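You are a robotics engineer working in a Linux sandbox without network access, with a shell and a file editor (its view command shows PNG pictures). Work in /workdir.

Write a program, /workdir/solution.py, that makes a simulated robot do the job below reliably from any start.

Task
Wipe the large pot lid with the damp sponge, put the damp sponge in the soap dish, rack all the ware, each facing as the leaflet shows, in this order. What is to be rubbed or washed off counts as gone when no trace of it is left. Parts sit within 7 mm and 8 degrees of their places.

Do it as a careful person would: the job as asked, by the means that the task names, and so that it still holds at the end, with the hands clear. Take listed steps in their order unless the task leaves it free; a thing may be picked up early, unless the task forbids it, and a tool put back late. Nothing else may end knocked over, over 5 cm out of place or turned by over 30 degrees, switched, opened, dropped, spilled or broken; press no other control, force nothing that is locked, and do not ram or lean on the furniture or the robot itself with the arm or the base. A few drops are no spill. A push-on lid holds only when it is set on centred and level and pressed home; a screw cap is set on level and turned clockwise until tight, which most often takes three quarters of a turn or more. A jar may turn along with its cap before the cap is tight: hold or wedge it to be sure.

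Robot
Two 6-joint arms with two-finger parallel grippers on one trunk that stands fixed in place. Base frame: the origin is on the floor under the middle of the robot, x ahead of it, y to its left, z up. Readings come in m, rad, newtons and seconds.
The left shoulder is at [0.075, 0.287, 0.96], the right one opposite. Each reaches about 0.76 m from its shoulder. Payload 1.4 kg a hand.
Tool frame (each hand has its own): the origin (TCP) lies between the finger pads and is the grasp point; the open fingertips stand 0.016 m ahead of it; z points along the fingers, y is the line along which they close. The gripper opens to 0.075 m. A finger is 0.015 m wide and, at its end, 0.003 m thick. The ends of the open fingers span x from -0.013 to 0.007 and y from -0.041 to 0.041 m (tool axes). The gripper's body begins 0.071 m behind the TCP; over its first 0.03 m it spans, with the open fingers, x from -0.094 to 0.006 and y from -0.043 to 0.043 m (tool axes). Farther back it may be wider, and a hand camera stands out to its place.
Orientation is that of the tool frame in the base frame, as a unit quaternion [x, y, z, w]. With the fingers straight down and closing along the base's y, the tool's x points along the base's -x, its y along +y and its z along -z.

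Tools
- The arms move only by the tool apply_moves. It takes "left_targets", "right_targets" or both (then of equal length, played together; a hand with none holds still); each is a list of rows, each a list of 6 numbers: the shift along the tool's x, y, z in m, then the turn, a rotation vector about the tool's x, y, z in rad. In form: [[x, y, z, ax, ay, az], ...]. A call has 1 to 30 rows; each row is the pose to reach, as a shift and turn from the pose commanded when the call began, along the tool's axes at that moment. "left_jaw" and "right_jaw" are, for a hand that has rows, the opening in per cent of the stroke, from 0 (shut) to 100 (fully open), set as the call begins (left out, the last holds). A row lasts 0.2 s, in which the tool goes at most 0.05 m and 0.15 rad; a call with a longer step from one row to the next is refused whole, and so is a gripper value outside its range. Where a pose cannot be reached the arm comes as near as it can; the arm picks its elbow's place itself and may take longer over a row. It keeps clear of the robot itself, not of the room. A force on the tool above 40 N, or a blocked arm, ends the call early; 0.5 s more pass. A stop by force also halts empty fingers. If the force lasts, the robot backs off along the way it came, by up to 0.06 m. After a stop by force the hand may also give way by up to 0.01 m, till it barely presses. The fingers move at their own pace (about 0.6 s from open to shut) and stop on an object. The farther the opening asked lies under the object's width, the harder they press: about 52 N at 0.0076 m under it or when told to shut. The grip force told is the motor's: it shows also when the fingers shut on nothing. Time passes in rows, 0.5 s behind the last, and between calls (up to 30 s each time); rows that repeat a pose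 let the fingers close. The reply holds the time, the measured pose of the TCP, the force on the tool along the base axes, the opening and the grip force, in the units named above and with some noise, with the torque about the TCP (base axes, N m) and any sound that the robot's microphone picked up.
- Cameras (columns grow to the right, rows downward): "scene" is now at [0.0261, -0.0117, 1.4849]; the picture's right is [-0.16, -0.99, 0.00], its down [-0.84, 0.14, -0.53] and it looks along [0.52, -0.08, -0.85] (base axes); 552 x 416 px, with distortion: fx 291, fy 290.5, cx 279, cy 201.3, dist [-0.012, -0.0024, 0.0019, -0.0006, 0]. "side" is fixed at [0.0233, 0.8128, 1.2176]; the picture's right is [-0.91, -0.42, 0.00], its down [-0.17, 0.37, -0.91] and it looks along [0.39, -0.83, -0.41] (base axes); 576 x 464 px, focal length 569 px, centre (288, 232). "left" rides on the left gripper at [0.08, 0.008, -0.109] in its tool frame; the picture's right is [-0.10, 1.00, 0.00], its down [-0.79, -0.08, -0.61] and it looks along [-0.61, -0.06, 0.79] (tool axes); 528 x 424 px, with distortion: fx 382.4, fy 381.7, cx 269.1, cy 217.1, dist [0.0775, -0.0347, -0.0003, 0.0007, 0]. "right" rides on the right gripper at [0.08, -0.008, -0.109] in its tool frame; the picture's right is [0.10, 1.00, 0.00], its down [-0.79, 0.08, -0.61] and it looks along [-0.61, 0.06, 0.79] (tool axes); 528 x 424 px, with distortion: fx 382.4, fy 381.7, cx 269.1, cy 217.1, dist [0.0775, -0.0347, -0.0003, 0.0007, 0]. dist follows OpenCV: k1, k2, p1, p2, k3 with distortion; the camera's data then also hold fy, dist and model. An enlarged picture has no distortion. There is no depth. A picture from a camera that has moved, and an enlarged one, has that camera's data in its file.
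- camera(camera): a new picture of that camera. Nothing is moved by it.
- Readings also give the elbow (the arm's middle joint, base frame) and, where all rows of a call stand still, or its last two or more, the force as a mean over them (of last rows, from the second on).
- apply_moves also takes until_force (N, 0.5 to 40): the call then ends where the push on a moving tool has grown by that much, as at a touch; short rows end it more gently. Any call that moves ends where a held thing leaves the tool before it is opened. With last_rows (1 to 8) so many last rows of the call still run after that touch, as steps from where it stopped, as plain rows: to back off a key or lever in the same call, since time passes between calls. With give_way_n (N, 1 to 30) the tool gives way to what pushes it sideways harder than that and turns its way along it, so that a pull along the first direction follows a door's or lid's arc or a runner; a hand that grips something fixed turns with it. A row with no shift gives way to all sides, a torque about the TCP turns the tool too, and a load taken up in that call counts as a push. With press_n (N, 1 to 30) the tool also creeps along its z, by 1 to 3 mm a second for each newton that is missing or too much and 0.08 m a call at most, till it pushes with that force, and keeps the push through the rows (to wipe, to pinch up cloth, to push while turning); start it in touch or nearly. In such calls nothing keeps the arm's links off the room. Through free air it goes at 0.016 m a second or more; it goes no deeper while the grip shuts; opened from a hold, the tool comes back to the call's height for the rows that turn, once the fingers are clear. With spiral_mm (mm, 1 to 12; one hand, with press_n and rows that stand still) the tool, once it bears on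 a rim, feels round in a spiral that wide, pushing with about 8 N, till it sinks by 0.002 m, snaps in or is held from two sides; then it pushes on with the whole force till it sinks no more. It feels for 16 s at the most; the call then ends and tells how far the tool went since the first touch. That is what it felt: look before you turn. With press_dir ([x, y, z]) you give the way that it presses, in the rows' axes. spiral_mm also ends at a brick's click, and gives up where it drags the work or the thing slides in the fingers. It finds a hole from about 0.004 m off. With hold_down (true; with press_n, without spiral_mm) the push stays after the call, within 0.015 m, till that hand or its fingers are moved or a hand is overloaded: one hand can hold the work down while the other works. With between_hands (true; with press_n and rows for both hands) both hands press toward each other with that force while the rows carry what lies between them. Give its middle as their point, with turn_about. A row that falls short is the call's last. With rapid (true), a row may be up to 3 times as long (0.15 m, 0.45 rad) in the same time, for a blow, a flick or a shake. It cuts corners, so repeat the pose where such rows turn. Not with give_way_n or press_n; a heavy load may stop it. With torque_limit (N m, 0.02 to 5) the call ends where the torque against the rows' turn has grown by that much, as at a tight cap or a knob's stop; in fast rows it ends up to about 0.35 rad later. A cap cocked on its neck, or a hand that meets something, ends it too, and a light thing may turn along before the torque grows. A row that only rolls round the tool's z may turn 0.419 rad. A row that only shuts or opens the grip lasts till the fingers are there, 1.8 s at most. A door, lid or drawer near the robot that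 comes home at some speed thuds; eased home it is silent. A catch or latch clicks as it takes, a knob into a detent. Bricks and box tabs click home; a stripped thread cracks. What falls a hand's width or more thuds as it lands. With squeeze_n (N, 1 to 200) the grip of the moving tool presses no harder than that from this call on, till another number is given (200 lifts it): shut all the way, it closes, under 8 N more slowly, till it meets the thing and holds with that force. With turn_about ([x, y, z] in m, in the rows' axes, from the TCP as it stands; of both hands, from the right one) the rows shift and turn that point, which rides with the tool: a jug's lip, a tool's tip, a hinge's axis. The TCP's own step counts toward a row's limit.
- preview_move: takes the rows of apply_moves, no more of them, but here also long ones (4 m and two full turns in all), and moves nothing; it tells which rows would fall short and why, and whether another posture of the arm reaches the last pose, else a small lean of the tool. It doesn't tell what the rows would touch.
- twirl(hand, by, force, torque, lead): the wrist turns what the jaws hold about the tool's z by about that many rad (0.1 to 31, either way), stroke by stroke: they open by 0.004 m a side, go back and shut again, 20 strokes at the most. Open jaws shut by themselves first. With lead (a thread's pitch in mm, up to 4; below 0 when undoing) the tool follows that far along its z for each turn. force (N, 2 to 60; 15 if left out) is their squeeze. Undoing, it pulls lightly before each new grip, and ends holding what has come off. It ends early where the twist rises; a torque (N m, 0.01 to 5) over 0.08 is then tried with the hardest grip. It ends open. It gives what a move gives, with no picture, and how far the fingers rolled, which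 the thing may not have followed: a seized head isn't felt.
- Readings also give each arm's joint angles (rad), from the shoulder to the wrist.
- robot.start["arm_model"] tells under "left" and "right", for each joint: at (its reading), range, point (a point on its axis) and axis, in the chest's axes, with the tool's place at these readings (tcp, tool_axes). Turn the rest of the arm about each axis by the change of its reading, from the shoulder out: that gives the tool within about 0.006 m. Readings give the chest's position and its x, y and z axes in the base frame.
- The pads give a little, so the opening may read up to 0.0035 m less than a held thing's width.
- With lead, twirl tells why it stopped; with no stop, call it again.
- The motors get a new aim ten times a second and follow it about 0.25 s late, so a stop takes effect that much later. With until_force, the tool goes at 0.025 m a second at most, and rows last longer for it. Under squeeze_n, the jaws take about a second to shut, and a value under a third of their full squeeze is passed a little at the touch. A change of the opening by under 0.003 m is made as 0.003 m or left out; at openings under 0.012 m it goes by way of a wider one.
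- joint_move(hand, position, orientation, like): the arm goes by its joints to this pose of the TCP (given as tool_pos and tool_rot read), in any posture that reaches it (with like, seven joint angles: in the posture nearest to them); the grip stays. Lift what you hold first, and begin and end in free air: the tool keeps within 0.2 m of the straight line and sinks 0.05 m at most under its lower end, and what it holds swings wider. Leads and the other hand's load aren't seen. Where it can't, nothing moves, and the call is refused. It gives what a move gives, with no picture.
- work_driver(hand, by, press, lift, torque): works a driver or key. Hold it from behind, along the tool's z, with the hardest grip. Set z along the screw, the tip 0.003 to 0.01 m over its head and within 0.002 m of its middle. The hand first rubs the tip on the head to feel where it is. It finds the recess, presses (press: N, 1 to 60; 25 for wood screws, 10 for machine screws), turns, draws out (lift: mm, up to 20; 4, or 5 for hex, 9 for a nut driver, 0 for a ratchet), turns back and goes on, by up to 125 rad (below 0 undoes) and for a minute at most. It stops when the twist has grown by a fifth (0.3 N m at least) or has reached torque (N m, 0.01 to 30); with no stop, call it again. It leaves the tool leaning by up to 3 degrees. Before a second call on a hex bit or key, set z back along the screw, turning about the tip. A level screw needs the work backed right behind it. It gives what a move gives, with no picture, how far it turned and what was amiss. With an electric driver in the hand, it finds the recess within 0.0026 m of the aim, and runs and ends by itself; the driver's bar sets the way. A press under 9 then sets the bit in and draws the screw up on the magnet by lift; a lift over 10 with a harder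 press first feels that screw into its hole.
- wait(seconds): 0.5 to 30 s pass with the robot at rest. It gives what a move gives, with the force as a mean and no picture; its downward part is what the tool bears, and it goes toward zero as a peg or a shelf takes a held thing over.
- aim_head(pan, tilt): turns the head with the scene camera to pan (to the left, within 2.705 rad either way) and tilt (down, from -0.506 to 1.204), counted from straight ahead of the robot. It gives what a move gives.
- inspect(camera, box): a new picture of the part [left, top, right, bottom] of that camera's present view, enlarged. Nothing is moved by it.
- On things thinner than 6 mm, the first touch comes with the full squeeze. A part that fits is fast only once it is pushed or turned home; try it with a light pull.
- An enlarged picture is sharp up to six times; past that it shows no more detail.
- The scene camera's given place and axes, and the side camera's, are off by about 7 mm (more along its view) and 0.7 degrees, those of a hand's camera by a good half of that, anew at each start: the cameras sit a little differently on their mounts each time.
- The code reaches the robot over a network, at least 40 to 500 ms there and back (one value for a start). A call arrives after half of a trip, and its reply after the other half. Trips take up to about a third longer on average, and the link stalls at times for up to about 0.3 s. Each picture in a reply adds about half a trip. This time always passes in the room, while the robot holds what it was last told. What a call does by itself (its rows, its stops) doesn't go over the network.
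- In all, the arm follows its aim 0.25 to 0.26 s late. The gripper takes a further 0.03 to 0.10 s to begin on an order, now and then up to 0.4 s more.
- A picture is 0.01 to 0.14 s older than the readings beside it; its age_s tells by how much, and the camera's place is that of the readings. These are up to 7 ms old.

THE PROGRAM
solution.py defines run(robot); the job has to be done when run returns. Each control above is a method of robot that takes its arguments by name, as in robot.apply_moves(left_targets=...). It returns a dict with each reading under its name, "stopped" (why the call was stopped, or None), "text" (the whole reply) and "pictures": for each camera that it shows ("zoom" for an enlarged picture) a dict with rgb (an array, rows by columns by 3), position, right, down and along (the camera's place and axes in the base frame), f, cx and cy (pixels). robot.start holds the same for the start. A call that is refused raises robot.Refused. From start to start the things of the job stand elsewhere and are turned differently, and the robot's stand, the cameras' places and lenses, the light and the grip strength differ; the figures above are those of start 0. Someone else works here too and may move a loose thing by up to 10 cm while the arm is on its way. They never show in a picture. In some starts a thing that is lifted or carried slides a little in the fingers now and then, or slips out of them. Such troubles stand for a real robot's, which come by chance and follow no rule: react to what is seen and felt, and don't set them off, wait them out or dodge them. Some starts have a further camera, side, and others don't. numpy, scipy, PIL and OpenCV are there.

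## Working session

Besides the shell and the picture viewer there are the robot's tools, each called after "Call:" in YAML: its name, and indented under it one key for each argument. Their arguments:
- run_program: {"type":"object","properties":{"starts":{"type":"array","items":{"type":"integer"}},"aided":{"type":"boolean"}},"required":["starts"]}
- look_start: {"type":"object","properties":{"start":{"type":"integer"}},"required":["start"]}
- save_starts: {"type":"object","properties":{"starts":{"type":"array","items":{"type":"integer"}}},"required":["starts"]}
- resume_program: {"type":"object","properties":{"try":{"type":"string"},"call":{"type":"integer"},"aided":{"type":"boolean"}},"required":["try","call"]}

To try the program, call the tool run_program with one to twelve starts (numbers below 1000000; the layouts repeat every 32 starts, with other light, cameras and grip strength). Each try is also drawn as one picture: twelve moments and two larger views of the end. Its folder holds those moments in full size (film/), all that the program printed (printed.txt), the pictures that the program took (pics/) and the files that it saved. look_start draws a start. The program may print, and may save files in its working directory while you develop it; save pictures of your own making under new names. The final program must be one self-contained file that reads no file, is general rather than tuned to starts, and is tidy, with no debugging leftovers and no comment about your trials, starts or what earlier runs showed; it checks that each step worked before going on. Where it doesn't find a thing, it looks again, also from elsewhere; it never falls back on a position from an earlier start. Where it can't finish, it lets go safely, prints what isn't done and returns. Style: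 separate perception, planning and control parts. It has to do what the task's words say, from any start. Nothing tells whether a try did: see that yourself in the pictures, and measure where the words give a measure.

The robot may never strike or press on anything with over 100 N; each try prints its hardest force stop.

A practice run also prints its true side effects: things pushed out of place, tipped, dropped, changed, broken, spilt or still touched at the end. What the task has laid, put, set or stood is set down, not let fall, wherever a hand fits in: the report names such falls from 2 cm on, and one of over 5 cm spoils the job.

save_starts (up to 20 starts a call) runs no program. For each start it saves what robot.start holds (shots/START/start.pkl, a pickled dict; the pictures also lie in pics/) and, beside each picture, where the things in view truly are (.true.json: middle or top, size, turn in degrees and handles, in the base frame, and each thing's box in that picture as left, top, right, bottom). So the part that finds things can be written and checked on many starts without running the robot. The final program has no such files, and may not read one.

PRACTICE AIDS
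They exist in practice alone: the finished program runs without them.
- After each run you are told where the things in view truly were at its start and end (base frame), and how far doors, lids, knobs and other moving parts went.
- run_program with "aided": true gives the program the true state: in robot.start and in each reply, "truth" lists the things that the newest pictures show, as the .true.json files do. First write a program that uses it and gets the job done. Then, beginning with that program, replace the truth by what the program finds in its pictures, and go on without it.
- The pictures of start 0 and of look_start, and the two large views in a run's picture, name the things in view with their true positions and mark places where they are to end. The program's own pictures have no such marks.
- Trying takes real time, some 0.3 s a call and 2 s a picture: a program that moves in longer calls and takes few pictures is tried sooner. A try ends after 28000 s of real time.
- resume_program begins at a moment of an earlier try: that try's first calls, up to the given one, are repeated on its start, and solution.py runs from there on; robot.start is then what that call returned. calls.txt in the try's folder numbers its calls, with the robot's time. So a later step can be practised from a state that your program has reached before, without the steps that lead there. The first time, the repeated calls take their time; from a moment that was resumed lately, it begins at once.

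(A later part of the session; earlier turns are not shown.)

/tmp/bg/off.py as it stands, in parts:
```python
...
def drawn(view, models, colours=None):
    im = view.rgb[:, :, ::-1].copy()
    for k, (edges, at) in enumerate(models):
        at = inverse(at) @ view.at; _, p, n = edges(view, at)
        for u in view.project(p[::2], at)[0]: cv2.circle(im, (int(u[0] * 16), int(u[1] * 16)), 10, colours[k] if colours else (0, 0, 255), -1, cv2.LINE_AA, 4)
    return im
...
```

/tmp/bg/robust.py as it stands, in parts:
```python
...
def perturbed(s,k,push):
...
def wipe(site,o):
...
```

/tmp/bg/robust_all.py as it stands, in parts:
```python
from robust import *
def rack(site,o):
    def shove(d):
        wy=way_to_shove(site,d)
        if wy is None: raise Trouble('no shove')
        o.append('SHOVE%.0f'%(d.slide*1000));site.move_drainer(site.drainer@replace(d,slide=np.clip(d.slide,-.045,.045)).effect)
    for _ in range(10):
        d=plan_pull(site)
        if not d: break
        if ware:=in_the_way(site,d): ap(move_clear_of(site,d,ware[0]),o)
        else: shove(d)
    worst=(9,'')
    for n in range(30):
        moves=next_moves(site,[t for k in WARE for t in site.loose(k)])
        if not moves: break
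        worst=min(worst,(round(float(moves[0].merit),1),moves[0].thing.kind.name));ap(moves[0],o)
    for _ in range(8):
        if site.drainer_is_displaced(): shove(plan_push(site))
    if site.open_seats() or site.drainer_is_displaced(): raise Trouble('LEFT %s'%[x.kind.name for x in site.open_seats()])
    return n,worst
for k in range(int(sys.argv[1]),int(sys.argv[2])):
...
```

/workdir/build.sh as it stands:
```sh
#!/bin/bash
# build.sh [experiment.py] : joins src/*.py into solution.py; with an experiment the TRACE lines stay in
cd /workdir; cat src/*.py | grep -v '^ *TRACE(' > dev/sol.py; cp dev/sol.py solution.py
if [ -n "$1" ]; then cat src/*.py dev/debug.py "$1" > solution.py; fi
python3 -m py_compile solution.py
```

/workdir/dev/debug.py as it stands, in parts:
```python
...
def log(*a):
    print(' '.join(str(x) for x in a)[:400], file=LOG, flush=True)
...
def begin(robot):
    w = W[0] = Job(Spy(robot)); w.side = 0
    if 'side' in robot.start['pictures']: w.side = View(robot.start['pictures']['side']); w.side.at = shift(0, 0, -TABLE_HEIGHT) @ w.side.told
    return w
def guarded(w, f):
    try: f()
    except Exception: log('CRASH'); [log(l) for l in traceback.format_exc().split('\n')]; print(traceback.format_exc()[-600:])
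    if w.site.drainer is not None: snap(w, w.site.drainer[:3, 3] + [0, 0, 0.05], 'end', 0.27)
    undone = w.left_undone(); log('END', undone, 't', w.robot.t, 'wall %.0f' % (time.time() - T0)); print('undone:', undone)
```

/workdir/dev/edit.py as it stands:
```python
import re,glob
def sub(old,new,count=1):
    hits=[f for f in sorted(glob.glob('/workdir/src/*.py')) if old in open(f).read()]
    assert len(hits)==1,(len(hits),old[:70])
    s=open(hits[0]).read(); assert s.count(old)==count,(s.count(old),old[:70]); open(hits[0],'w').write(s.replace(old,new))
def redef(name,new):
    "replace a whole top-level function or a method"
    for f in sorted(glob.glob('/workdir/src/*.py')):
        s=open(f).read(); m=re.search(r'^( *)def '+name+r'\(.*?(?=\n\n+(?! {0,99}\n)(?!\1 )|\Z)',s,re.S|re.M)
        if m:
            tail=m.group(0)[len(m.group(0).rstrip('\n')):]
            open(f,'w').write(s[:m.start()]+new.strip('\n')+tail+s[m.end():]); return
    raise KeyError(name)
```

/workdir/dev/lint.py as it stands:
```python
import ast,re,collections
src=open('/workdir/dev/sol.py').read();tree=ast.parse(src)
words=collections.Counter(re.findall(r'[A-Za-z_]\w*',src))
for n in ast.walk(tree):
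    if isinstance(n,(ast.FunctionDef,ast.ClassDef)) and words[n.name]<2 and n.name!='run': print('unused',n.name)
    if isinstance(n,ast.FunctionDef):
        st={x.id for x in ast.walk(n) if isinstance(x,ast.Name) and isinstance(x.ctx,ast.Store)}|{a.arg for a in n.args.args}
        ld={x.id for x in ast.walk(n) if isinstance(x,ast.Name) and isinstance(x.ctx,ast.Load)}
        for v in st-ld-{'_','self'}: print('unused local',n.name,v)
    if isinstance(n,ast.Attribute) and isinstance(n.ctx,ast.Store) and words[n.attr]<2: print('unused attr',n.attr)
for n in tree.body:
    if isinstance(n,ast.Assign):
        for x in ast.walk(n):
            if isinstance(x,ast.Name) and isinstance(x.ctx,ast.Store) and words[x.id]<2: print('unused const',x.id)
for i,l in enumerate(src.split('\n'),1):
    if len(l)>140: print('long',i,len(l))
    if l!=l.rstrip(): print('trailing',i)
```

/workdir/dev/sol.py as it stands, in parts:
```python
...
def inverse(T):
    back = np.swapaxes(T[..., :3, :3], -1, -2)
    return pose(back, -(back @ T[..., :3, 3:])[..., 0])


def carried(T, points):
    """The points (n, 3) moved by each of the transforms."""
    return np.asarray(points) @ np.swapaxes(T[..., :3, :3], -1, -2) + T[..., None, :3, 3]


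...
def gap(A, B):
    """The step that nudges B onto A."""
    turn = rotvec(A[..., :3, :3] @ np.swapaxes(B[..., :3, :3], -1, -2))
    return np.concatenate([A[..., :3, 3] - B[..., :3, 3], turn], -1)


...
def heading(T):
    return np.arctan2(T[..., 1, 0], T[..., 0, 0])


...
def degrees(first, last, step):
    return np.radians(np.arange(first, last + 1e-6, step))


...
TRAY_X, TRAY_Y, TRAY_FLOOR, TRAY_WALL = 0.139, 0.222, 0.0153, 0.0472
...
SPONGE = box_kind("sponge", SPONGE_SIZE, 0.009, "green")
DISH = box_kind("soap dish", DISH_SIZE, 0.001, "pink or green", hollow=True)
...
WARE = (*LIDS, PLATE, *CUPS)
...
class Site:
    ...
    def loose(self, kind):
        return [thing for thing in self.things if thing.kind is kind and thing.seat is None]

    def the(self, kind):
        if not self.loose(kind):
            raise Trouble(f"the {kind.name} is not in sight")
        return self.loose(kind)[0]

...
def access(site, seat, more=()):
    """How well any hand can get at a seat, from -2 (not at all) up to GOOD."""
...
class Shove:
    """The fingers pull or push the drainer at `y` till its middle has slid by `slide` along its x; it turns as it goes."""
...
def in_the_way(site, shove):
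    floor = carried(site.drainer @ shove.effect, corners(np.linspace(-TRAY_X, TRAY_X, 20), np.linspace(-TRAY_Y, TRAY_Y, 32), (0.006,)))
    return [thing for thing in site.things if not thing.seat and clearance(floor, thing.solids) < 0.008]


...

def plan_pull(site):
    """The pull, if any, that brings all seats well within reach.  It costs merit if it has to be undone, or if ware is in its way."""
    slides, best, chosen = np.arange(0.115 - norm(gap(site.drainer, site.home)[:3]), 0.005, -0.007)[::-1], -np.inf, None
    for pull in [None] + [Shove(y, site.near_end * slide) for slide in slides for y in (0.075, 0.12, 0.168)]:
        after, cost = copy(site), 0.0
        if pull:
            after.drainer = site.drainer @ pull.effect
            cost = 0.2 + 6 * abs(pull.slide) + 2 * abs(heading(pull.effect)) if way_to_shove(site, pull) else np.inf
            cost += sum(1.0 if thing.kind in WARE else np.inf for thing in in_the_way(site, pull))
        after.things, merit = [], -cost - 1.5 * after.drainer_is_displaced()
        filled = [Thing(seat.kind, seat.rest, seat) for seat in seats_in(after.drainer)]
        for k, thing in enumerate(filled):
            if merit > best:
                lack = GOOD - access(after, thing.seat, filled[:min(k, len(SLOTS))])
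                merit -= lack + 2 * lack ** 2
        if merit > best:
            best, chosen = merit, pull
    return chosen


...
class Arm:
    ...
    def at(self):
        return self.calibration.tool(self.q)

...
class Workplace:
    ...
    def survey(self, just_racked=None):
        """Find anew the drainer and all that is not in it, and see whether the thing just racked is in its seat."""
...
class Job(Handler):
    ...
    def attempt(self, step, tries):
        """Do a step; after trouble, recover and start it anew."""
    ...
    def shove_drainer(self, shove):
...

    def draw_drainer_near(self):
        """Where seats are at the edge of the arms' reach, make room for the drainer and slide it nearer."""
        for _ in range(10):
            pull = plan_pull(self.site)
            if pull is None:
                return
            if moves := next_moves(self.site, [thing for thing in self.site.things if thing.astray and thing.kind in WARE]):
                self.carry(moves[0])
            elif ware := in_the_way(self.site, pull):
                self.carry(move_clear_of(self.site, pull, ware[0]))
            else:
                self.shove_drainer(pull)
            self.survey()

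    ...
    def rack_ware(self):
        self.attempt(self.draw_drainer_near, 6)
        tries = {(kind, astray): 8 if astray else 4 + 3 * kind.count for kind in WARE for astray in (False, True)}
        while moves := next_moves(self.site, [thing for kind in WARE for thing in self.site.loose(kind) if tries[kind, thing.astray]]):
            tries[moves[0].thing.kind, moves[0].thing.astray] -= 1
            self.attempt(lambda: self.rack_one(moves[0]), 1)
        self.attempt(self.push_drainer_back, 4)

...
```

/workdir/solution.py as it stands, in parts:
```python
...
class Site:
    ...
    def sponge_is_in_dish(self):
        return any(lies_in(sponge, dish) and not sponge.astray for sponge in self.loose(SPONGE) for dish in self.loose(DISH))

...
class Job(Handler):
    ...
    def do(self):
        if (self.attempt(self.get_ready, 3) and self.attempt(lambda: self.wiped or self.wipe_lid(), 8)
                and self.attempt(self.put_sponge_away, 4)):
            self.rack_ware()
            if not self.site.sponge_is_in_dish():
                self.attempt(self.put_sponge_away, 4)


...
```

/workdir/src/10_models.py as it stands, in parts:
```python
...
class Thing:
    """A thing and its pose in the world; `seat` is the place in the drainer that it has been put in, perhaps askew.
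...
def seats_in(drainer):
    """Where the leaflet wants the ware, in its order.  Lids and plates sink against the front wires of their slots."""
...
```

```bash
cd /workdir/dev && export OMP_NUM_THREADS=1 && sed -n '/^SLOTS/,/^def seat_in_dish/p' ../src/10_models.py | cut -c1-160 | head -90; cat > t4.py <<'EOF'
from robust import *
k=int(sys.argv[1]);w=perturbed(18,k,0);site=w.site;o=[]
wipe(site,o)
if k==7: print(site.drainer[:3,3],np.degrees(heading(site.drainer)),site.front,site.near_end,[(t.kind.name,(1000*t.at[:2,3]).round().tolist()) for t in site.things])
for y in (0.075,0.12,0.168):
  for slide in (0.085,0.1,0.115,0.13,0.15):
    pull=Shove(y,site.near_end*slide);after=copy(site);after.drainer=site.drainer@pull.effect;after.things=[]
    filled=[Thing(s.kind,s.rest,s) for s in seats_in(after.drainer)]
    print(k,y,slide,round(np.degrees(heading(after.drainer))),np.array([access(after,t.seat,filled[:min(j,5)]) for j,t in enumerate(filled)]).round(1).tolist(),[t.kind.name for t in in_the_way(site,pull)],flush=True)
EOF
(python3 t4.py 7 > a0.txt & python3 t4.py 6 > a1.txt; wait); cat a0.txt a1.txt; cd ..; ls runs/053_start210/*survey.jpg | sed -n '1p;12p;20p'
```

```text
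SLOTS = ((0.1251, 0.1015, 0.093), (0.0641, 0.0384, 0.078), (-0.0011, -0.0247, 0.078),
         (-0.0513, -0.0749, 0.078), (-0.1015, -0.1251, 0.078))  # rear wire, front wire, half length
PEG_YS = (-0.0209, -0.0981, -0.1753)
TALL_PEG, SHORT_PEG = (0.0, 0.022, 0.0071, 0.0653), (-0.0925, 0.0255, 0.012, 0.0374)  # x, foot, tip, top
RING_AT, RING_RADIUS, RING_TOP = (0.0922, -0.0981), 0.0336, 0.0444


def drainer_white_parts():
    """The drainer's white pieces, each as the corners of a convex body."""
    parts = []
    for k, (rear, front, half) in enumerate(SLOTS):
        for side in (-1, 1):
            bend = [(0.0, WIRE_Z), (half - 0.007, WIRE_Z), (half - 0.002, WIRE_Z - 0.002),
                    (half, WIRE_Z - 0.007), (half, TRAY_FLOOR)]
            for x in (rear, front):
                way = [(x, SLOT_Y + side * y, z) for y, z in bend]
                parts += [rod(a, b, WIRE_RADIUS) for a, b in zip(way, way[1:])]
            if k + 1 < len(SLOTS):
                for y in (SLOT_Y + side * 0.016, SLOT_Y + side * 0.048):
                    parts.append(rod((front, y, WIRE_Z), (SLOTS[k + 1][0], y, WIRE_Z), WIRE_RADIUS))
    for x, foot, tip, top in (TALL_PEG, SHORT_PEG):
        fin = np.vstack([corners((-foot, foot), (-0.0014, 0.0014), (TRAY_FLOOR, TRAY_FLOOR + 0.0045)),
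                         corners((-tip, tip), (-0.0014, 0.0014), (top,))])
        parts += [carried(shift(x, y, 0.0) @ spin(Z, a), fin) for y in PEG_YS for a in (-np.pi / 4, np.pi / 4)]
    parts.append(np.vstack([circle(RING_RADIUS, z, 32, RING_AT) for z in (TRAY_FLOOR, RING_TOP)]))
    parts += [corners((0.0, x), (y, y - np.sign(y) * 0.003), (TRAY_FLOOR, TRAY_WALL))
              for x in (-TRAY_X, TRAY_X) for y in (-TRAY_Y, TRAY_Y)]
    return parts


SKIM = 0.008  # floors count as this much lower, because fingertips are meant to come close to them
DRAINER_WHITE = drainer_white_parts()
DRAINER_DARK = [corners((x, x + 2 * TRAY_X / 3), (y, y + TRAY_Y / 2), (TRAY_FLOOR,))
                for x in np.arange(3) * 2 * TRAY_X / 3 - TRAY_X for y in np.arange(4) * TRAY_Y / 2 - TRAY_Y]
DRAINER_SOLIDS = (
    [block((-TRAY_X, TRAY_X), (-TRAY_Y, TRAY_Y), (0.0, TRAY_FLOOR - SKIM)),
     block((-0.127, 0.127), (SLOT_Y - 0.08, SLOT_Y + 0.08), (0.0, WIRE_Z + WIRE_RADIUS)),
     block((0.099, 0.127), (SLOT_Y - 0.095, SLOT_Y + 0.095), (0.0, WIRE_Z + WIRE_RADIUS)),
     drum(RING_RADIUS, 0.0, RING_TOP, RING_AT)]
    + [block((s * TRAY_X, s * (TRAY_X - 0.003)), (-TRAY_Y, TRAY_Y), (0.0, 0.025)) for s in (-1, 1)]
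    + [block((-TRAY_X, TRAY_X), (s * TRAY_Y, s * (TRAY_Y - 0.003)), (0.0, TRAY_WALL)) for s in (-1, 1)]
    + [drum((foot + 2 * tip) / 3, 0.0, top, (x, y)) for x, foot, tip, top in (TALL_PEG, SHORT_PEG) for y in PEG_YS])

KNOB_RADIUS, KNOB_LOW, KNOB_MIDDLE, KNOB_TOP = 0.015, 0.025, 0.031, 0.037
PLATE_RADIUS, PLATE_HEIGHT, FLANGE_Z = 0.0697, 0.015, 0.0137
DOME_RADIUS, DOME_TOP = 0.205, 0.0157
SPONGE_SIZE, DISH_SIZE, DISH_FLOOR = (0.085, 0.0555, 0.028), (0.119, 0.085, 0.016), 0.0035


@dataclass(eq=False)
class Kind:
    """A sort of thing; its frame is on the table under its middle, as it lies at the start.

    solids: its bulk.  parts: convex bodies that give its outline.  lines: closed edges
    that show within the outline from above.  tint: the name of its colour, at the height `height`.
    """
    name: str
    count: int
    radius: float
    height: float
    tint: str
    solids: list
    parts: list
    lines: list
    round: bool = True


def turned(*profile):
    return np.vstack([circle(radius, z, 48) for radius, z in profile])


def oblong(x, y, z, corner):
    ring = circle(corner, z, 16)
    return ring + np.sign(circle(1.0, 0.0, 16) @ matrix(0.01 * Z).T) * [x / 2 - corner, y / 2 - corner, 0.0]


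def lid_kind(name, radius):
    solids = [drum(radius, 0.0, 0.003), drum(radius - 0.015, 0.0, 0.01), drum(radius * 0.55, 0.0, 0.015),
              drum(KNOB_RADIUS, 0.0, KNOB_TOP)]
    parts = [turned((radius, 0.0012)), turned((radius - 0.008, 0.0012), (0.55 * radius, 0.011), (0.015, 0.0155)),
             turned((KNOB_RADIUS, KNOB_LOW), (KNOB_RADIUS, KNOB_TOP))]
    return Kind(name, 1, radius, KNOB_TOP, "black", solids, parts, [turned((radius - 0.008, 0.0012))])


def cup_kind(name, count, foot, top, height, tint):
    solids = [drum(foot, 0.0, height / 2), drum((foot + 2 * top) / 3, 0.0, height)]
    return Kind(name, count, max(foot, top), height, tint, solids, [turned((foot, 0.0), (top, height))],
                [turned((top, height)), turned((foot, 0.0))])


[ 0.66 -0.02  0.  ] -173.4301220562085 0.3085188337676511 1.0 [('cutlery cup', [314.0, -543.0]), ('soap dish', [369.0, 27.0]), ('sponge', [369.0, 27.0]), ('plate', [489.0, -559.0]), ('bowl', [503.0, -429.0]), ('tumbler', [395.0, -301.0]), ('bowl', [389.0, -379.0]), ('plate', [638.0, 514.0]), ('large lid', [372.0, 317.0]), ('plate', [644.0, -364.0]), ('tumbler', [410.0, -198.0]), ('tumbler', [395.0, -111.0]), ('bowl', [487.0, -327.0]), ('small lid', [653.0, 321.0])]
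7 0.075 0.085 175 [1.5, -2.0, -2.0, -2.0, -2.0, 1.7, 1.7, 1.7, -2.0, 1.7, 1.1, 1.7] ['tumbler', 'tumbler']
7 0.075 0.1 173 [1.5, -0.4, 1.7, -2.0, -2.0, 1.7, 1.7, 1.7, 1.2, 1.7, 1.1, 1.7] ['tumbler', 'tumbler']
7 0.075 0.115 171 [1.6, -0.0, 1.7, -2.0, -2.0, 1.7, 1.7, 1.7, 1.6, 1.7, 1.2, 1.7] ['soap dish', 'tumbler', 'tumbler']
7 0.075 0.13 169 [1.6, 0.2, 1.7, 1.7, -2.0, 1.7, 1.7, 1.7, 1.6, 1.7, 1.2, 1.7] ['soap dish', 'sponge', 'tumbler', 'tumbler']
7 0.075 0.15 167 [1.6, 0.5, 1.7, 1.7, 1.7, 1.7, 1.7, 1.7, 1.7, 1.7, 1.4, 1.7] ['soap dish', 'sponge', 'tumbler', 'tumbler']
7 0.12 0.085 169 [1.6, -0.2, 1.7, -2.0, -2.0, 1.7, 1.7, 1.7, -2.0, 1.7, 1.1, 1.7] ['tumbler', 'tumbler']
7 0.12 0.1 165 [1.6, 0.1, 1.7, 1.7, -2.0, 1.7, 1.7, 1.7, 1.2, 1.7, 1.1, 1.7] ['soap dish', 'tumbler', 'tumbler']
7 0.12 0.115 162 [1.6, 0.2, 1.7, 1.7, 1.7, 1.7, 1.7, 1.7, 1.6, 1.7, 1.1, 1.7] ['soap dish', 'sponge', 'tumbler', 'tumbler']
7 0.12 0.13 159 [1.6, 0.5, 1.7, 1.7, 1.7, 1.7, 1.7, 1.7, 1.6, 1.7, 1.1, 1.7] ['soap dish', 'sponge', 'tumbler', 'tumbler']
7 0.12 0.15 155 [1.6, 0.5, 1.7, 1.7, 1.7, 1.7, 1.7, 1.7, 1.7, 1.7, 1.4, 1.7] ['soap dish', 'sponge', 'tumbler', 'tumbler']
7 0.168 0.085 161 [1.6, 0.1, 1.7, 1.7, 1.7, 1.7, 1.7, 1.7, -2.0, -2.0, 0.3, 1.7] ['tumbler', 'tumbler']
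7 0.168 0.1 157 [1.6, 0.2, 1.7, 1.7, 1.7, 1.7, 1.7, 1.7, 1.1, -2.0, 0.5, 1.7] ['soap dish', 'tumbler', 'tumbler']
7 0.168 0.115 152 [1.6, 0.5, 1.7, 1.7, 1.7, 1.7, 1.7, 1.7, 1.6, 1.7, 0.7, 1.7] ['soap dish', 'sponge', 'tumbler', 'tumbler']
7 0.168 0.13 148 [1.6, 0.5, 1.7, 1.7, 1.7, 1.7, 1.7, 1.7, 1.6, 1.7, 0.9, 1.7] ['soap dish', 'sponge', 'tumbler', 'tumbler']
7 0.168 0.15 142 [1.6, 0.6, 1.7, 1.7, 1.7, 1.7, 1.7, 1.7, 1.7, 1.7, 1.1, 1.7] ['soap dish', 'sponge', 'tumbler', 'tumbler']
6 0.075 0.085 175 [1.2, -2.0, -2.0, -2.0, -2.0, 1.7, 1.7, 1.7, -2.0, 1.7, 1.1, 1.7] ['large lid', 'tumbler']
6 0.075 0.1 173 [1.5, -2.0, 1.7, -2.0, -2.0, 1.7, 1.7, 1.7, 1.3, 1.7, 1.1, 1.7] ['large lid', 'tumbler', 'tumbler']
6 0.075 0.115 171 [1.5, -0.5, 1.7, -2.0, -2.0, 1.7, 1.7, 1.7, 1.6, 1.7, 1.1, 1.7] ['soap dish', 'large lid', 'tumbler', 'tumbler']
6 0.075 0.13 169 [1.6, -0.2, 1.7, 1.7, -2.0, 1.7, 1.7, 1.7, 1.6, 1.7, 1.2, 1.7] ['soap dish', 'sponge', 'large lid', 'tumbler', 'tumbler']
6 0.075 0.15 167 [1.6, 0.1, 1.7, 1.7, 1.7, 1.7, 1.7, 1.7, 1.7, 1.7, 1.4, 1.7] ['soap dish', 'sponge', 'large lid', 'tumbler', 'tumbler']
6 0.12 0.085 169 [1.5, -2.0, 1.7, -2.0, -2.0, 1.7, 1.7, 1.7, -2.0, 1.7, 1.1, 1.7] ['large lid', 'tumbler', 'tumbler']
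6 0.12 0.1 165 [1.5, -0.3, 1.7, 1.7, -2.0, 1.7, 1.7, 1.7, 1.3, 1.7, 1.1, 1.7] ['soap dish', 'large lid', 'tumbler', 'tumbler']
6 0.12 0.115 162 [1.6, -0.2, 1.7, 1.7, 1.7, 1.7, 1.7, 1.7, 1.6, 1.7, 1.1, 1.7] ['soap dish', 'sponge', 'large lid', 'tumbler', 'tumbler']
6 0.12 0.13 159 [1.6, 0.1, 1.7, 1.7, 1.7, 1.7, 1.7, 1.7, 1.6, 1.7, 1.1, 1.7] ['soap dish', 'sponge', 'large lid', 'tumbler', 'tumbler']
6 0.12 0.15 155 [1.6, 0.2, 1.7, 1.7, 1.7, 1.7, 1.7, 1.7, 1.7, 1.7, 1.4, 1.7] ['soap dish', 'sponge', 'large lid', 'tumbler', 'tumbler']
6 0.168 0.085 161 [1.5, -0.3, 1.7, 1.7, 1.7, 1.7, 1.7, 1.7, -2.0, -2.0, -2.0, 1.7] ['tumbler', 'tumbler']
6 0.168 0.1 157 [1.6, -0.2, 1.7, 1.7, 1.7, 1.7, 1.7, 1.7, 1.2, -2.0, -2.0, 1.7] ['soap dish', 'tumbler', 'tumbler']
6 0.168 0.115 152 [1.6, 0.1, 1.7, 1.7, 1.7, 1.7, 1.7, 1.7, 1.6, 1.7, 0.3, 1.7] ['soap dish', 'sponge', 'tumbler', 'tumbler']
6 0.168 0.13 148 [1.6, 0.2, 1.7, 1.7, 1.7, 1.7, 1.7, 1.7, 1.6, 1.7, 0.5, 1.7] ['soap dish', 'sponge', 'tumbler', 'tumbler']
6 0.168 0.15 142 [1.6, 0.3, 1.7, 1.7, 1.7, 1.7, 1.7, 1.7, 1.7, 1.7, 0.8, 1.7] ['soap dish', 'sponge', 'tumbler', 'tumbler']
runs/053_start210/d001_survey.jpg
runs/053_start210/d053_survey.jpg
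runs/053_start210/d093_survey.jpg
```

```bash
cd /workdir/dev && export OMP_NUM_THREADS=1 && cat > e.py <<'EOF'
from edit import *
redef('in_the_way','''def room_after(site, shove, thing):
    """How far a thing would stand from the drainer after a shove; below zero, how far it would be pushed."""
    outline_ = carried(inverse(site.drainer @ shove.effect), np.vstack(thing.parts))
    return (np.abs(outline_[:, :2]) - [TRAY_X, TRAY_Y]).max(1).min()


def in_the_way(site, shove):
    return [thing for kind in WARE for thing in site.loose(kind) if room_after(site, shove, thing) < 0.008]
''')
sub('''def plan_pull(site):
    """The pull, if any, that brings all seats well within reach.  It costs merit if it has to be undone, or if ware is in its way."""''','''def plan_pull(site, dish_at_first):
    """The pull, if any, that brings all seats well within reach.  It costs merit if it has to be undone, or if ware is in its way.

    Only for a seat that cannot be reached otherwise may it nudge the soap dish, by a finger's width in all.
    """''')
sub('''            cost += sum(1.0 if thing.kind in WARE else np.inf for thing in in_the_way(site, pull))
''','''            room = min(room_after(site, pull, dish) for dish in [dish_at_first] + site.loose(DISH))
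            cost += len(in_the_way(site, pull)) + (0.0 if room > 0.008 else 6.0 if room > -0.018 else np.inf)
''')
sub('''    def draw_drainer_near(self):''','''    def draw_drainer_near(self, dish_at_first):''')
sub('''plan_pull(self.site)''','''plan_pull(self.site, dish_at_first)''')
sub('''        self.attempt(self.draw_drainer_near, 6)''','''        dish_at_first = copy(self.site.the(DISH))
        self.attempt(lambda: self.draw_drainer_near(dish_at_first), 6)''')
EOF
python3 e.py; sed -i 's/^def rack(site,o):/def rack(site,o):\n    first=copy(site.the(DISH))/; s/plan_pull(site)/plan_pull(site,first)/; s/    return n,worst/    return n,worst,room/; s/^    worst=(9,/    room=round(1000*room_after(site,Shove(0,0),first))\n    worst=(9,/' robust_all.py
cat rack18.py; cat > pull18.py <<'EOF'
def run(robot):
    w = begin(robot); site = w.site
    def rel(what):
        r = inverse(site.the(DISH).at) @ site.the(SPONGE).at; log('REL', what, r[:2, 3] * 1000, '%.1f' % np.degrees(np.arcsin(r[1, 0])), 'dish', site.the(DISH).at[:2, 3] * 1000, round(np.degrees(heading(site.the(DISH).at))), 'room %.0f' % (1000 * room_after(site, Shove(0, 0), site.the(DISH))), 'drainer', gap(site.drainer, site.home) * 1000)
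    def part():
        w.attempt(w.get_ready, 3) and w.attempt(w.put_sponge_away, 4); rel('first')
        first = copy(site.the(DISH)); w.attempt(lambda: w.draw_drainer_near(first), 6); rel('drawn')
        for _ in range(2):
            more = room_after(site, Shove(0, 0), first) + 0.018
            if more > 0.006 and not in_the_way(site, Shove(0.12, more)):
                w.shove_drainer(Shove(0.12, more)); w.survey(); rel('more')
    guarded(w, part)
EOF
cd ..; ./build.sh dev/pull18.py; cp dev/sol.py dev/robust_all.py /tmp/bg/; cd /tmp/bg; (nohup sh -c 'nice python3 robust_all.py 6 10 18; nice python3 robust_all.py 0 2 18 21 6' > b1.txt 2>&1 &); sed -n '/^def box_kind/,/^$/p' /workdir/src/10_models.py
```

```text
def run(robot):
    VERBOSE[0] = True; w = begin(robot); w.wiped = True; guarded(w, w.do)
def box_kind(name, size, corner, tint, hollow=False):
    x, y, z = size
    solids = [block((-x / 2, x / 2), (-y / 2, y / 2), (0.0, DISH_FLOOR if hollow else z))]
    for s in (-1, 1) if hollow else ():
        solids += [block((s * x / 2, s * (x / 2 - 0.002)), (-y / 2, y / 2), (0.0, z)),
                   block((-x / 2, x / 2), (s * y / 2, s * (y / 2 - 0.002)), (0.0, z))]
    rims = [oblong(x, y, z, corner)] + [oblong(x - 0.006, y - 0.006, z, corner)] * hollow
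    return Kind(name, 1, np.hypot(x, y) / 2, z, tint, solids, [np.vstack([oblong(x, y, 0.0, corner), rims[0]])], rims, False)
```

Call:
run_program:
  starts: [210]

```text
start 210: the program ran to its end; ended at 827 s after 501 calls; force stops 0; side effects: none; picture: runs/065_start210/film.png
truly, at the start (base frame, m): 
truly, at the end (base frame, m): 
undone: ['wiping the large lid', 'racking a large lid', 'racking a small lid', 'racking a plate', 'racking a plate', 'racking a plate', 'racking a tumbler', 'racking a tumbler', 'racking a tumbler', 'racking a bowl', 'racking a bowl', 'racking a bowl', 'racking a cutlery cup', 'pushing the drainer back']
```

```bash
cd /workdir && ./build.sh; grep -E "REL|TROUBLE|CRASH|NOT|MISSING|PULL|MOVE|STRAY" runs/065_*/log.txt | cut -c1-170; cut -c1-330 /tmp/bg/b1.txt
```

```text
MOVE left sponge [367.2 183.3   0. ] to [349.1  47.    3.5] merit 1.89 lean 0 t 135 c55 w116 p11
REL first [-0.3  1.1] -0.6 dish [348.5  46.9] -89 room 102 drainer [ 0.  -0.   0.  -0.  -0.   0.1]
MOVE left tumbler [378.3 -89.5  -0. ] to [364.1 183.4   0. ] merit 2.94 lean 20 t 188 c99 w278 p24
MOVE right tumbler [ 396.6 -175.3   -0. ] to [ 314.1 -416.6    0. ] merit 2.94 lean 10 t 257 c143 w347 p35
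PULL Shove(y=0.168, slide=np.float64(0.08695624225576461)) t 313 c179 w400 p47
PULL Shove(y=0.168, slide=np.float64(0.07679405999161552)) t 375 c218 w465 p62
PULL Shove(y=0.168, slide=np.float64(0.06592145648861547)) t 440 c254 w527 p77
PULL Shove(y=0.12, slide=np.float64(0.05428889805552575)) t 506 c293 w593 p90
PULL Shove(y=0.12, slide=np.float64(0.03563957095596652)) t 568 c330 w653 p102
PULL Shove(y=0.12, slide=np.float64(0.007884747021861545)) t 639 c377 w721 p111
REL drawn [-0.4  2. ] -0.0 dish [347.6  46.8] -89 room 15 drainer [ -91.     5.9   -0.    -0.    -0.  -390.1]
PULL Shove(y=0.12, slide=np.float64(0.031432052587971535)) t 700 c420 w774 p115
REL more [ 2.5 -3.5] -3.5 dish [339.1  51. ] 85 room 14 drainer [-102.6    9.5   -0.    -0.    -0.  -429.8]
PULL Shove(y=0.12, slide=np.float64(0.016766571396390078)) t 752 c457 w834 p123
REL more [ 3.3 -1.9] 1.0 dish [334.5  54.7] 82 room 6 drainer [-114.2   13.8   -0.    -0.    -0.  -478. ]
18 6 ok 18 (0.1, 'small lid') -14 5 85s
18 7 ok 19 (0.2, 'small lid') -17 5 83s
18 8 ok 19 (0.1, 'small lid') -10 5 77s
18 9 ok 17 (0.2, 'small lid') -16 5 73s
18 0 ok 18 (0.1, 'small lid') 15 4 82s
21 0 ok 13 (1.7, 'cutlery cup') 43 2 14s
6 0 ok 13 (1.3, 'cutlery cup') 43 1 19s
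18 1 ok 18 (0.1, 'small lid') 9 5 85s
21 1 ok 13 (0.8, 'cutlery cup') 14 3 30s
6 1 ok 13 (1.5, 'cutlery cup') 49 1 14s
```

```bash
cd /workdir && sed -n '/t 700 c420/,$p' runs/065_start210/log.txt | cut -c1-130 | head -50; ls runs/065_start210/*.jpg | tail -8; python3 - <<'EOF'
import cv2,numpy as np,glob
fs=sorted(glob.glob('runs/065_start210/*survey.jpg'))[-3:];ds=sorted(glob.glob('runs/065_start210/*drawn.jpg'))[-2:]
def crop(n):
    im=cv2.imread(n);b=im.astype(int);m=(b[...,2]-b[...,1]>25)&(b[...,0]>b[...,1]);y,x=np.median(np.argwhere(m),0)
    return cv2.getRectSubPix(im,(500,400),(x,y-90))
cv2.imwrite('pics/m.png',np.vstack([np.hstack([crop(f) for f in fs])]+[cv2.resize(cv2.imread(d),(1500,400)) for d in ds]))
EOF
```

```text
survey seated 14  d025 drainer [-91.    5.9] 165.2 t 700 c420 w773 p114
SAVED c420 call 420 t 700.4 wall 773
REL drawn [-0.4  2. ] -0.0 dish [347.6  46.8] -89 room 15 drainer [ -91.     5.9   -0.    -0.    -0.  -390.1]
PULL Shove(y=0.12, slide=np.float64(0.031432052587971535)) t 700 c420 w774 p115
    dragged [2.3 0.9 0.1] [ 3.7  1.9  3.2  5.6 -7.8  2. ] [413.9 -70.7  65.3]
    dragged [ 0.6 -0.7 -0.6] [  4.5  -0.6   2.8  -0.  -21.8   5.8] [409.8 -70.4  64.5]
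    dragged [ 3.  -2.3 -0.6] [  7.8  -2.4   2.7 -10.8 -32.3  11.5] [408.1 -69.4  64.1]
    dragged [ 7.  -1.6  4.5] [ 11.8  -4.6   3.4 -28.  -55.6  18.9] [407.3 -68.7  64.5]
    dragged [ 8.6 -5.   4.4] [ 15.5  -7.5   3.3 -33.  -67.   23.6] [406.  -68.8  64. ]
    dragged [ 8.9 -3.7  8.9] [ 15.   -4.6   3.5 -25.8 -68.9  12.5] [400.6 -63.1  63.8]
    dragged [10.4 -4.6  9.2] [ 15.6  -3.6   3.5 -18.3 -65.5  16.6] [396.3 -59.3  63.5]
    dragged [12.2 -5.3 11.6] [ 15.7  -2.7   3.3 -14.1 -67.4  22.5] [391.4 -55.5  63. ]
  call 435 apply_moves t 738.0 stopped in row 3 (right hand): the force on the tool changed by as much as  []
  drawn [ 0.  -2.5  0.9] [  43.1   -8.5   13.3  -64.7 -205.7   44.3]
survey seated 14  d027 drainer [-102.6    9.5] 162.9 t 752 c457 w834 p123
   at soap dish [339.1  51.   -0. ] 85
   at sponge [342.8  53.2   3.5] -92
REL more [ 2.5 -3.5] -3.5 dish [339.1  51. ] 85 room 14 drainer [-102.6    9.5   -0.    -0.    -0.  -429.8]
PULL Shove(y=0.12, slide=np.float64(0.016766571396390078)) t 752 c457 w834 p123
    dragged [2.4 0.9 0. ] [ 1.7 -0.5 -0.4  3.8  0.8  5.4] [394.9 -65.5  59.4]
    dragged [ 2.7 -0.8 -0.5] [  6.5  -2.2   0.4 -14.1 -22.    6.8] [394.8 -64.3  60. ]
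    dragged [ 6.2 -1.7 -0.4] [  9.8  -4.6   0.4 -21.7 -37.   17.1] [393.4 -63.7  59.8]
    dragged [ 7.1 -2.6  1.6] [ 11.6  -4.3   1.1 -20.4 -51.6  16.3] [390.5 -60.5  60.3]
    dragged [ 8.5 -2.6  4. ] [ 11.3  -2.6   2.4 -17.5 -53.7  12.7] [385.4 -55.8  61.5]
    dragged [ 8.7 -4.5  4.9] [ 12.3  -1.8   2.4 -14.7 -55.6  13. ] [381.6 -52.1  61.3]
    dragged [12.3 -3.3  9.1] [ 11.5  -2.5   1.9 -16.7 -53.4  13.1] [380.8 -52.7  60.8]
    dragged [ 8.7 -6.2  9.1] [ 11.4  -2.2   1.3 -19.1 -47.6  13.1] [380.7 -52.4  60.2]
    dragged [12.8 -3.3 11.9] [ 10.7  -2.4   1.2 -11.  -53.8  13.1] [380.  -52.6  60.1]
    dragged [11.3 -4.7 12.2] [  9.1  -0.9   0.8 -10.3 -42.6  14.2] [378.4 -51.1  59.7]
    dragged [10.8 -4.6 13.4] [  8.4  -0.    1.   -4.5 -40.2  12.3] [377.7 -50.3  59.9]
    dragged [12.3 -4.8 14.5] [  7.3  -0.8   0.1  -6.3 -36.6  12.3] [376.6 -51.1  59. ]
    dragged [13.1 -4.9 14. ] [  7.7  -0.5   0.2  -6.3 -36.5  12.3] [377.  -50.7  59.1]
    dragged [13.3 -5.  14.7] [  6.5  -1.1  -0.6  -7.5 -32.3  12.4] [375.8 -51.4  58.3]
    dragged [16.  -3.7 18.1] [  6.6  -2.1  -0.7  -5.  -27.5   8.4] [375.9 -52.4  58.2]
    dragged [16.6 -6.4 18.6] [  6.   -1.1  -1.   -4.9 -24.7  10.4] [375.3 -51.4  57.9]
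    dragged [17.3 -5.  17. ] [  5.6  -1.4  -0.9  -4.2 -25.5  10.4] [374.9 -51.7  58. ]
    dragged [15.3 -6.1 16.3] [  3.4   0.   -1.5   1.7 -11.1   3.4] [372.7 -50.2  57.4]
  drawn [15.3 -6.1 16.3] [  61.   -12.4    2.4  -70.5 -267.2   84.2]
survey seated 14  d029 drainer [-114.2   13.8] 160.2 t 812 c499 w903 p130
   at sponge [336.9  57.6   3.5] 83
REL more [ 3.3 -1.9] 1.0 dish [334.5  54.7] 82 room 6 drainer [-114.2   13.8   -0.    -0.    -0.  -478. ]
END ['wiping the large lid', 'racking a large lid', 'racking a small lid', 'racking a plate', 'racking a plate', 'racking a plate'
runs/065_start210/d023_survey.jpg
runs/065_start210/d024_drawn.jpg
runs/065_start210/d025_survey.jpg
runs/065_start210/d026_drawn.jpg
runs/065_start210/d027_survey.jpg
runs/065_start210/d028_drawn.jpg
runs/065_start210/d029_survey.jpg
runs/065_start210/d030_end.jpg
```

View /workdir/pics/m.png

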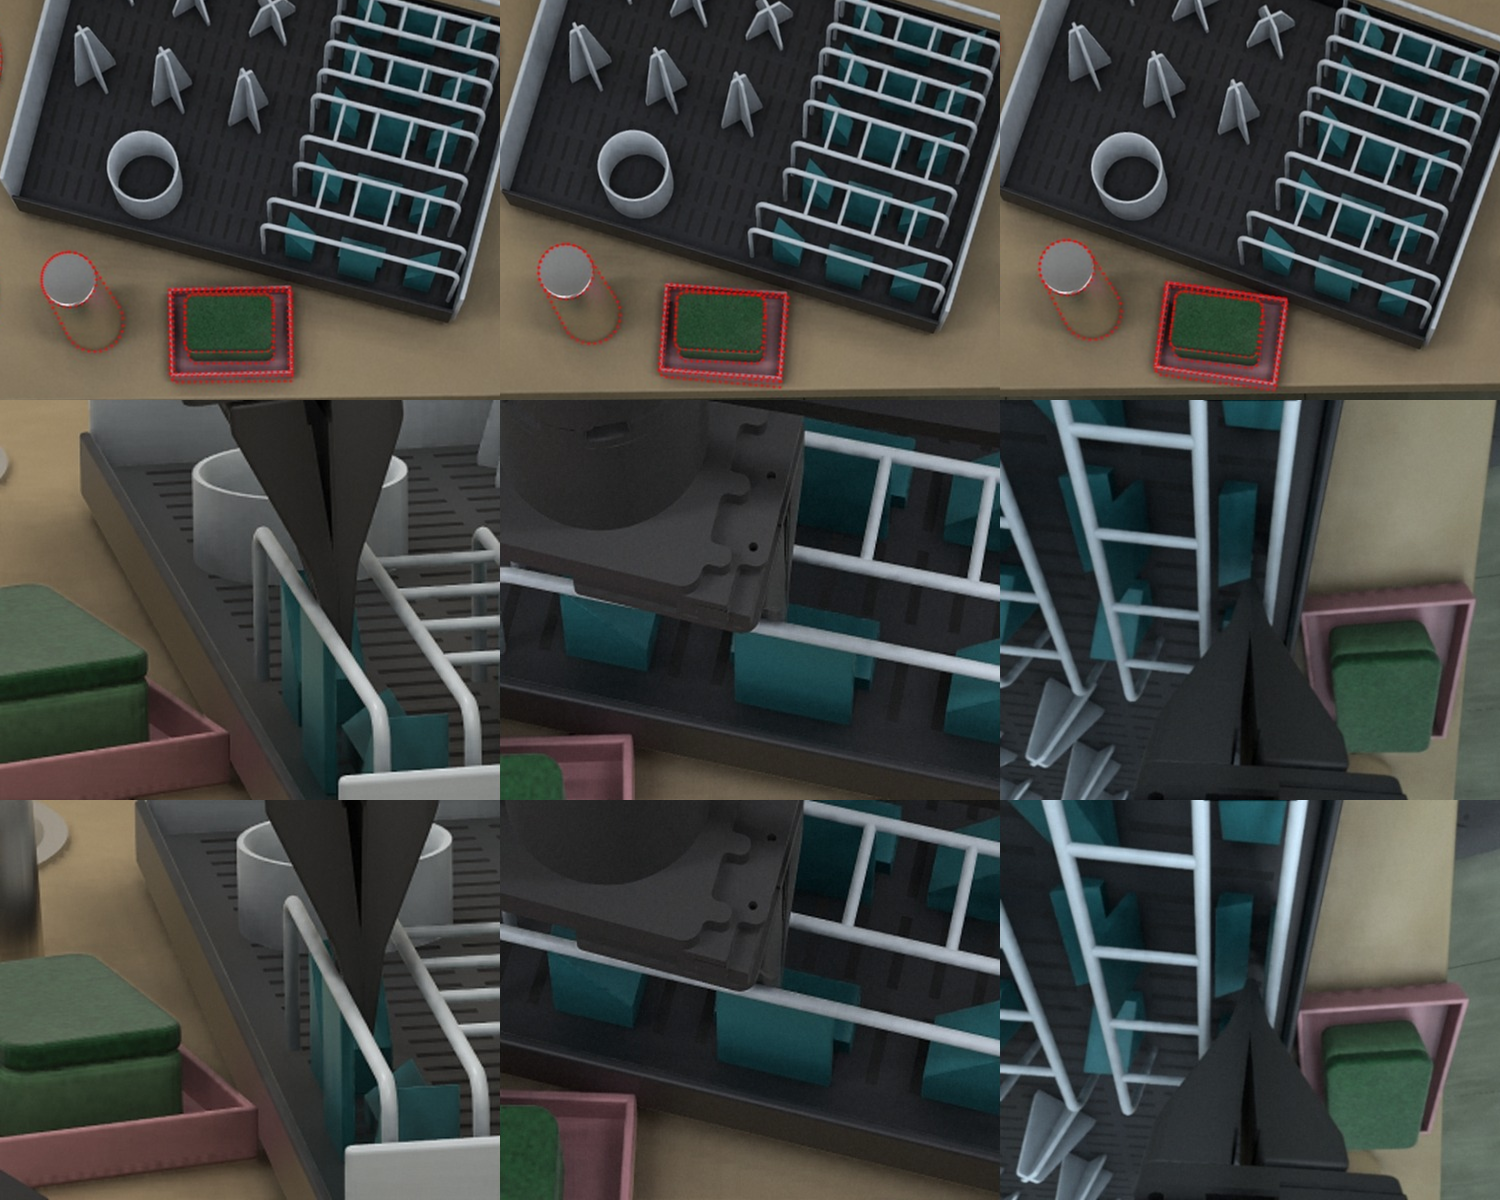

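```bash
cd /workdir/dev && export OMP_NUM_THREADS=1 && cat > e.py <<'EOF'
from edit import *
sub('''room > -0.018 else np.inf''','''room > -0.016 else np.inf''')
EOF
python3 e.py; cd ..; ./build.sh; python3 dev/lint.py; diff dev/clean_060.py solution.py; grep -c TRACE solution.py; wc -l solution.py; head -30 solution.py; pkill -f robust_all
```

```text
359c359
<     return norm(relative[:2, 3]) < 0.0055 and abs(relative[1, 0]) < 0.1 and not sponge.astray
---
>     return norm(relative[:2, 3]) < 0.0055 and abs(relative[1, 0]) < 0.1
1346a1347
> ABOVE_RIM = from_above(0.028, range(-20, 21, 10), 0, STROKE, (0.015, 0.06), 0.064, 3.0)  # for the sponge in the dish
1540,1543c1541,1544
<     def free_spots(self, thing, step, but=(), more=()):
<         """Poses on the table where a thing would stand clear, the nearest to it first."""
<         (x, y, _), radius = self.middle, thing.kind.radius
<         spots = corners(np.arange(self.front + 0.75 * radius, x + 0.1, step), y + np.arange(-0.52, 0.53, step), (0.0,))
---
>     def free_spots(self, thing, step, but=(), more=(), inset=0.75):
>         """Poses where a thing would stand clear, `inset` radii or more from the table's edge; the nearest to it first."""
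>         (x, y, _), radius, wide = self.middle, thing.kind.radius, 0.58 if thing.kind is SPONGE else 0.52
>         spots = corners(np.arange(self.front + inset * radius, x + 0.1, step), y + np.arange(-wide, wide + 0.01, step), (0.0,))
1659a1661,1668
> def move_in_dish(site, sponge, seat):
>     """The move that centres the sponge in the dish, or None; the fingers stay above the rim, so as not to take the dish along."""
>     return best_of(Move(merit - cost, hand, sponge, grasp, grasp, seat)
>                    for hand in HANDS for grasps in spins_of(SPONGE)[:, None] @ ABOVE_RIM.grasps
>                    for scores in [merits(site.planner(hand, (sponge, seat.host)), ways_to_take(sponge.at @ grasps), STROKE)]
>                    for merit, cost, grasp in zip(scores, 4 * ABOVE_RIM.costs, grasps))
> 
> 
1711a1721,1726
> def room_after(site, shove, thing):
>     """How far a thing would stand from the drainer after a shove; below zero, how far it would be pushed."""
>     outline_ = carried(inverse(site.drainer @ shove.effect), np.vstack(thing.parts))
>     return (np.abs(outline_[:, :2]) - [TRAY_X, TRAY_Y]).max(1).min()
> 
> 
1713,1714c1728
<     floor = carried(site.drainer @ shove.effect, corners(np.linspace(-TRAY_X, TRAY_X, 20), np.linspace(-TRAY_Y, TRAY_Y, 32), (0.006,)))
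<     return [thing for thing in site.things if not thing.seat and clearance(floor, thing.solids) < 0.008]
---
>     return [thing for kind in WARE for thing in site.loose(kind) if room_after(site, shove, thing) < 0.008]
1734,1735c1748,1752
< def plan_pull(site):
<     """The pull, if any, that brings all seats well within reach.  It costs merit if it has to be undone, or if ware is in its way."""
---
> def plan_pull(site, dish_at_first):
>     """The pull, if any, that brings all seats well within reach.  It costs merit if it has to be undone, or if ware is in its way.
> 
>     Only for a seat that cannot be reached otherwise may it nudge the soap dish, by a finger's width in all.
>     """
1742c1759,1760
<             cost += sum(1.0 if thing.kind in WARE else np.inf for thing in in_the_way(site, pull))
---
>             room = min(room_after(site, pull, dish) for dish in [dish_at_first] + site.loose(DISH))
>             cost += len(in_the_way(site, pull)) + (0.0 if room > 0.008 else 6.0 if room > -0.016 else np.inf)
1820,1827c1838,1850
<     """Where and how to wipe; it costs merit if the lid has to be moved for it, or the sponge."""
<     lid, sponge = site.the(LARGE_LID), site.the(SPONGE)
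<     spots = np.concatenate([[shift(*lid.at[:2, 3], 0.0)], site.free_spots(lid, 0.02, (sponge,))])
<     costs, headings = 0.3 * (np.arange(len(spots)) > 0) + 0.6 * covers(spots, sponge), spin(Z, degrees(0, 345, 15))
<     places, costs = (spots[:, None] @ headings).reshape(-1, 4, 4), np.repeat(costs, len(headings))
<     holds = HANDLING[SPONGE].grasps[[5, 6, 4]]
<     plan = best_of(wipe_plan(site, wiper, holder, hold, places, costs + 0.4 * k)
<                    for wiper, holder in (HANDS, HANDS[::-1]) for k, hold in enumerate(holds))
---
>     """Where and how to wipe; it costs merit if the lid has to be moved for it, or the sponge.
> 
>     Where room is short, the search is finer and the lid may lie nearer the table's edge.
>     """
>     lid, sponge, plan = site.the(LARGE_LID), site.the(SPONGE), None
>     for step, turn, inset in ((0.02, 15, 0.75), (0.01, 7.5, 0.75), (0.01, 7.5, 0.55)):
>         spots = np.concatenate([[shift(*lid.at[:2, 3], 0.0)], site.free_spots(lid, step, (sponge,), inset=inset)])
>         costs, headings = 0.3 * (np.arange(len(spots)) > 0) + 0.6 * covers(spots, sponge), spin(Z, degrees(0, 355, turn))
>         places, costs = (spots[:, None] @ headings).reshape(-1, 4, 4), np.repeat(costs, len(headings))
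>         plan = best_of([plan] + [wipe_plan(site, wiper, holder, hold, places, costs + 0.4 * k) for wiper, holder in (HANDS, HANDS[::-1])
>                                  for k, hold in enumerate(HANDLING[SPONGE].grasps[[5, 6, 4]])])
>         if plan and plan.merit > GOOD:
>             break
2193c2216
<     def shut_on(self, move):
---
>     def shut_on(self, move, gently=15.0):
2197c2220
<         arm.grip(0.0, min(handling.squeeze, 15.0))
---
>         arm.grip(0.0, min(handling.squeeze, gently))
2206c2229
<     def grasp(self, move, depth=0.0):
---
>     def grasp(self, move, depth=0.0, gently=15.0):
2220c2243
<             if self.shut_on(move):
---
>             if self.shut_on(move, gently):
2344d2366
<         seat, was = move.seat, copy(move.thing)
2346c2368
<         if angle := swivel_in(was.kind, move.hold):
---
>         if angle := swivel_in(move.thing.kind, move.hold):
2348,2351c2370,2382
<         if seat.host and seat.host.kind is DISH and lies_in(was, seat.host):
<             as_the_hand_sees = pose(None, gap(move.thing.at, was.at)[:3])
<             seat.host.at, seat = as_the_hand_sees @ seat.host.at, replace(seat, at=as_the_hand_sees @ seat.at, host=None)
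<         self.put(move.hand, seat)
---
>         self.put(move.hand, move.seat)
> 
>     def centre_in_dish(self, move):
>         """Pinch the sponge lightly and shift it, barely lifted, so that it stays flat if it slips."""
>         arm, sponge = self.arms[move.hand], move.thing
>         step = min(gap(move.seat.at @ spins_of(SPONGE), sponge.at), key=norm)
>         self.grasp(move, gently=ABOVE_RIM.squeeze)
>         there = nudged(arm.at, step)
>         for poses in (shift(0.0, 0.0, 0.006) @ np.array([arm.at, there]), [there]):
>             arm.follow(poses, 0.03)
>             arm.settle()
>         sponge.at = nudged(sponge.at, step)
>         self.let_go(move.hand, there @ shift(0.0, 0.0, -0.06))
2537,2538c2568,2569
<             elif move := not is_centred(sponge, seat.host) and direct_move(site, sponge, seat):
<                 self.carry(move)
---
>             elif move := not is_centred(sponge, seat.host) and move_in_dish(site, sponge, seat):
>                 self.centre_in_dish(move)
2559c2590
<     def draw_drainer_near(self):
---
>     def draw_drainer_near(self, dish_at_first):
2562c2593
<             pull = plan_pull(self.site)
---
>             pull = plan_pull(self.site, dish_at_first)
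2584c2615,2616
<         self.attempt(self.draw_drainer_near, 6)
---
>         dish_at_first = copy(self.site.the(DISH))
>         self.attempt(lambda: self.draw_drainer_near(dish_at_first), 6)
0
2645 solution.py
"""Wipe the large pot lid, put the sponge in the soap dish and load the dish drainer.

Parts: geometry, models of the things, perception, kinematics and calibration,
planning, control, and the job itself.  The world frame is the robot's base frame
as the scene camera sees it, lowered so that the table top is z = 0.
"""
from copy import copy
from dataclasses import dataclass, replace
from functools import cache, cached_property, reduce

import cv2
import numpy as np
from scipy.spatial.transform import Rotation

# ======================================================================================
# Geometry
# ======================================================================================

X, Y, Z = np.eye(3)
HANDS = ("left", "right")


class Trouble(Exception):
    """A step did not work out as planned."""


def pose(rotation=None, position=(0.0, 0.0, 0.0)):
    """Homogeneous transforms; both arguments may be stacks."""
    rotation = np.eye(3) if rotation is None else np.asarray(rotation, float)
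    position = np.asarray(position, float)
```

```bash
cd /workdir/dev && export OMP_NUM_THREADS=1 && cat > e.py <<'EOF'
from edit import *
sub('''                and self.attempt(self.put_sponge_away, 4)):''','''                and (self.attempt(self.put_sponge_away, 4) or self.site.sponge_is_in_dish())):''')
EOF
python3 e.py; cd ..; ./build.sh; python3 dev/lint.py; cp solution.py dev/clean_066.py; rm -rf dev/src_066; cp -r src dev/src_066; df -h /workdir | tail -1; grep -n "open(\|pickle\|import os" solution.py
```

```text
/dev/vda        252G   29G   54G  35% /
```

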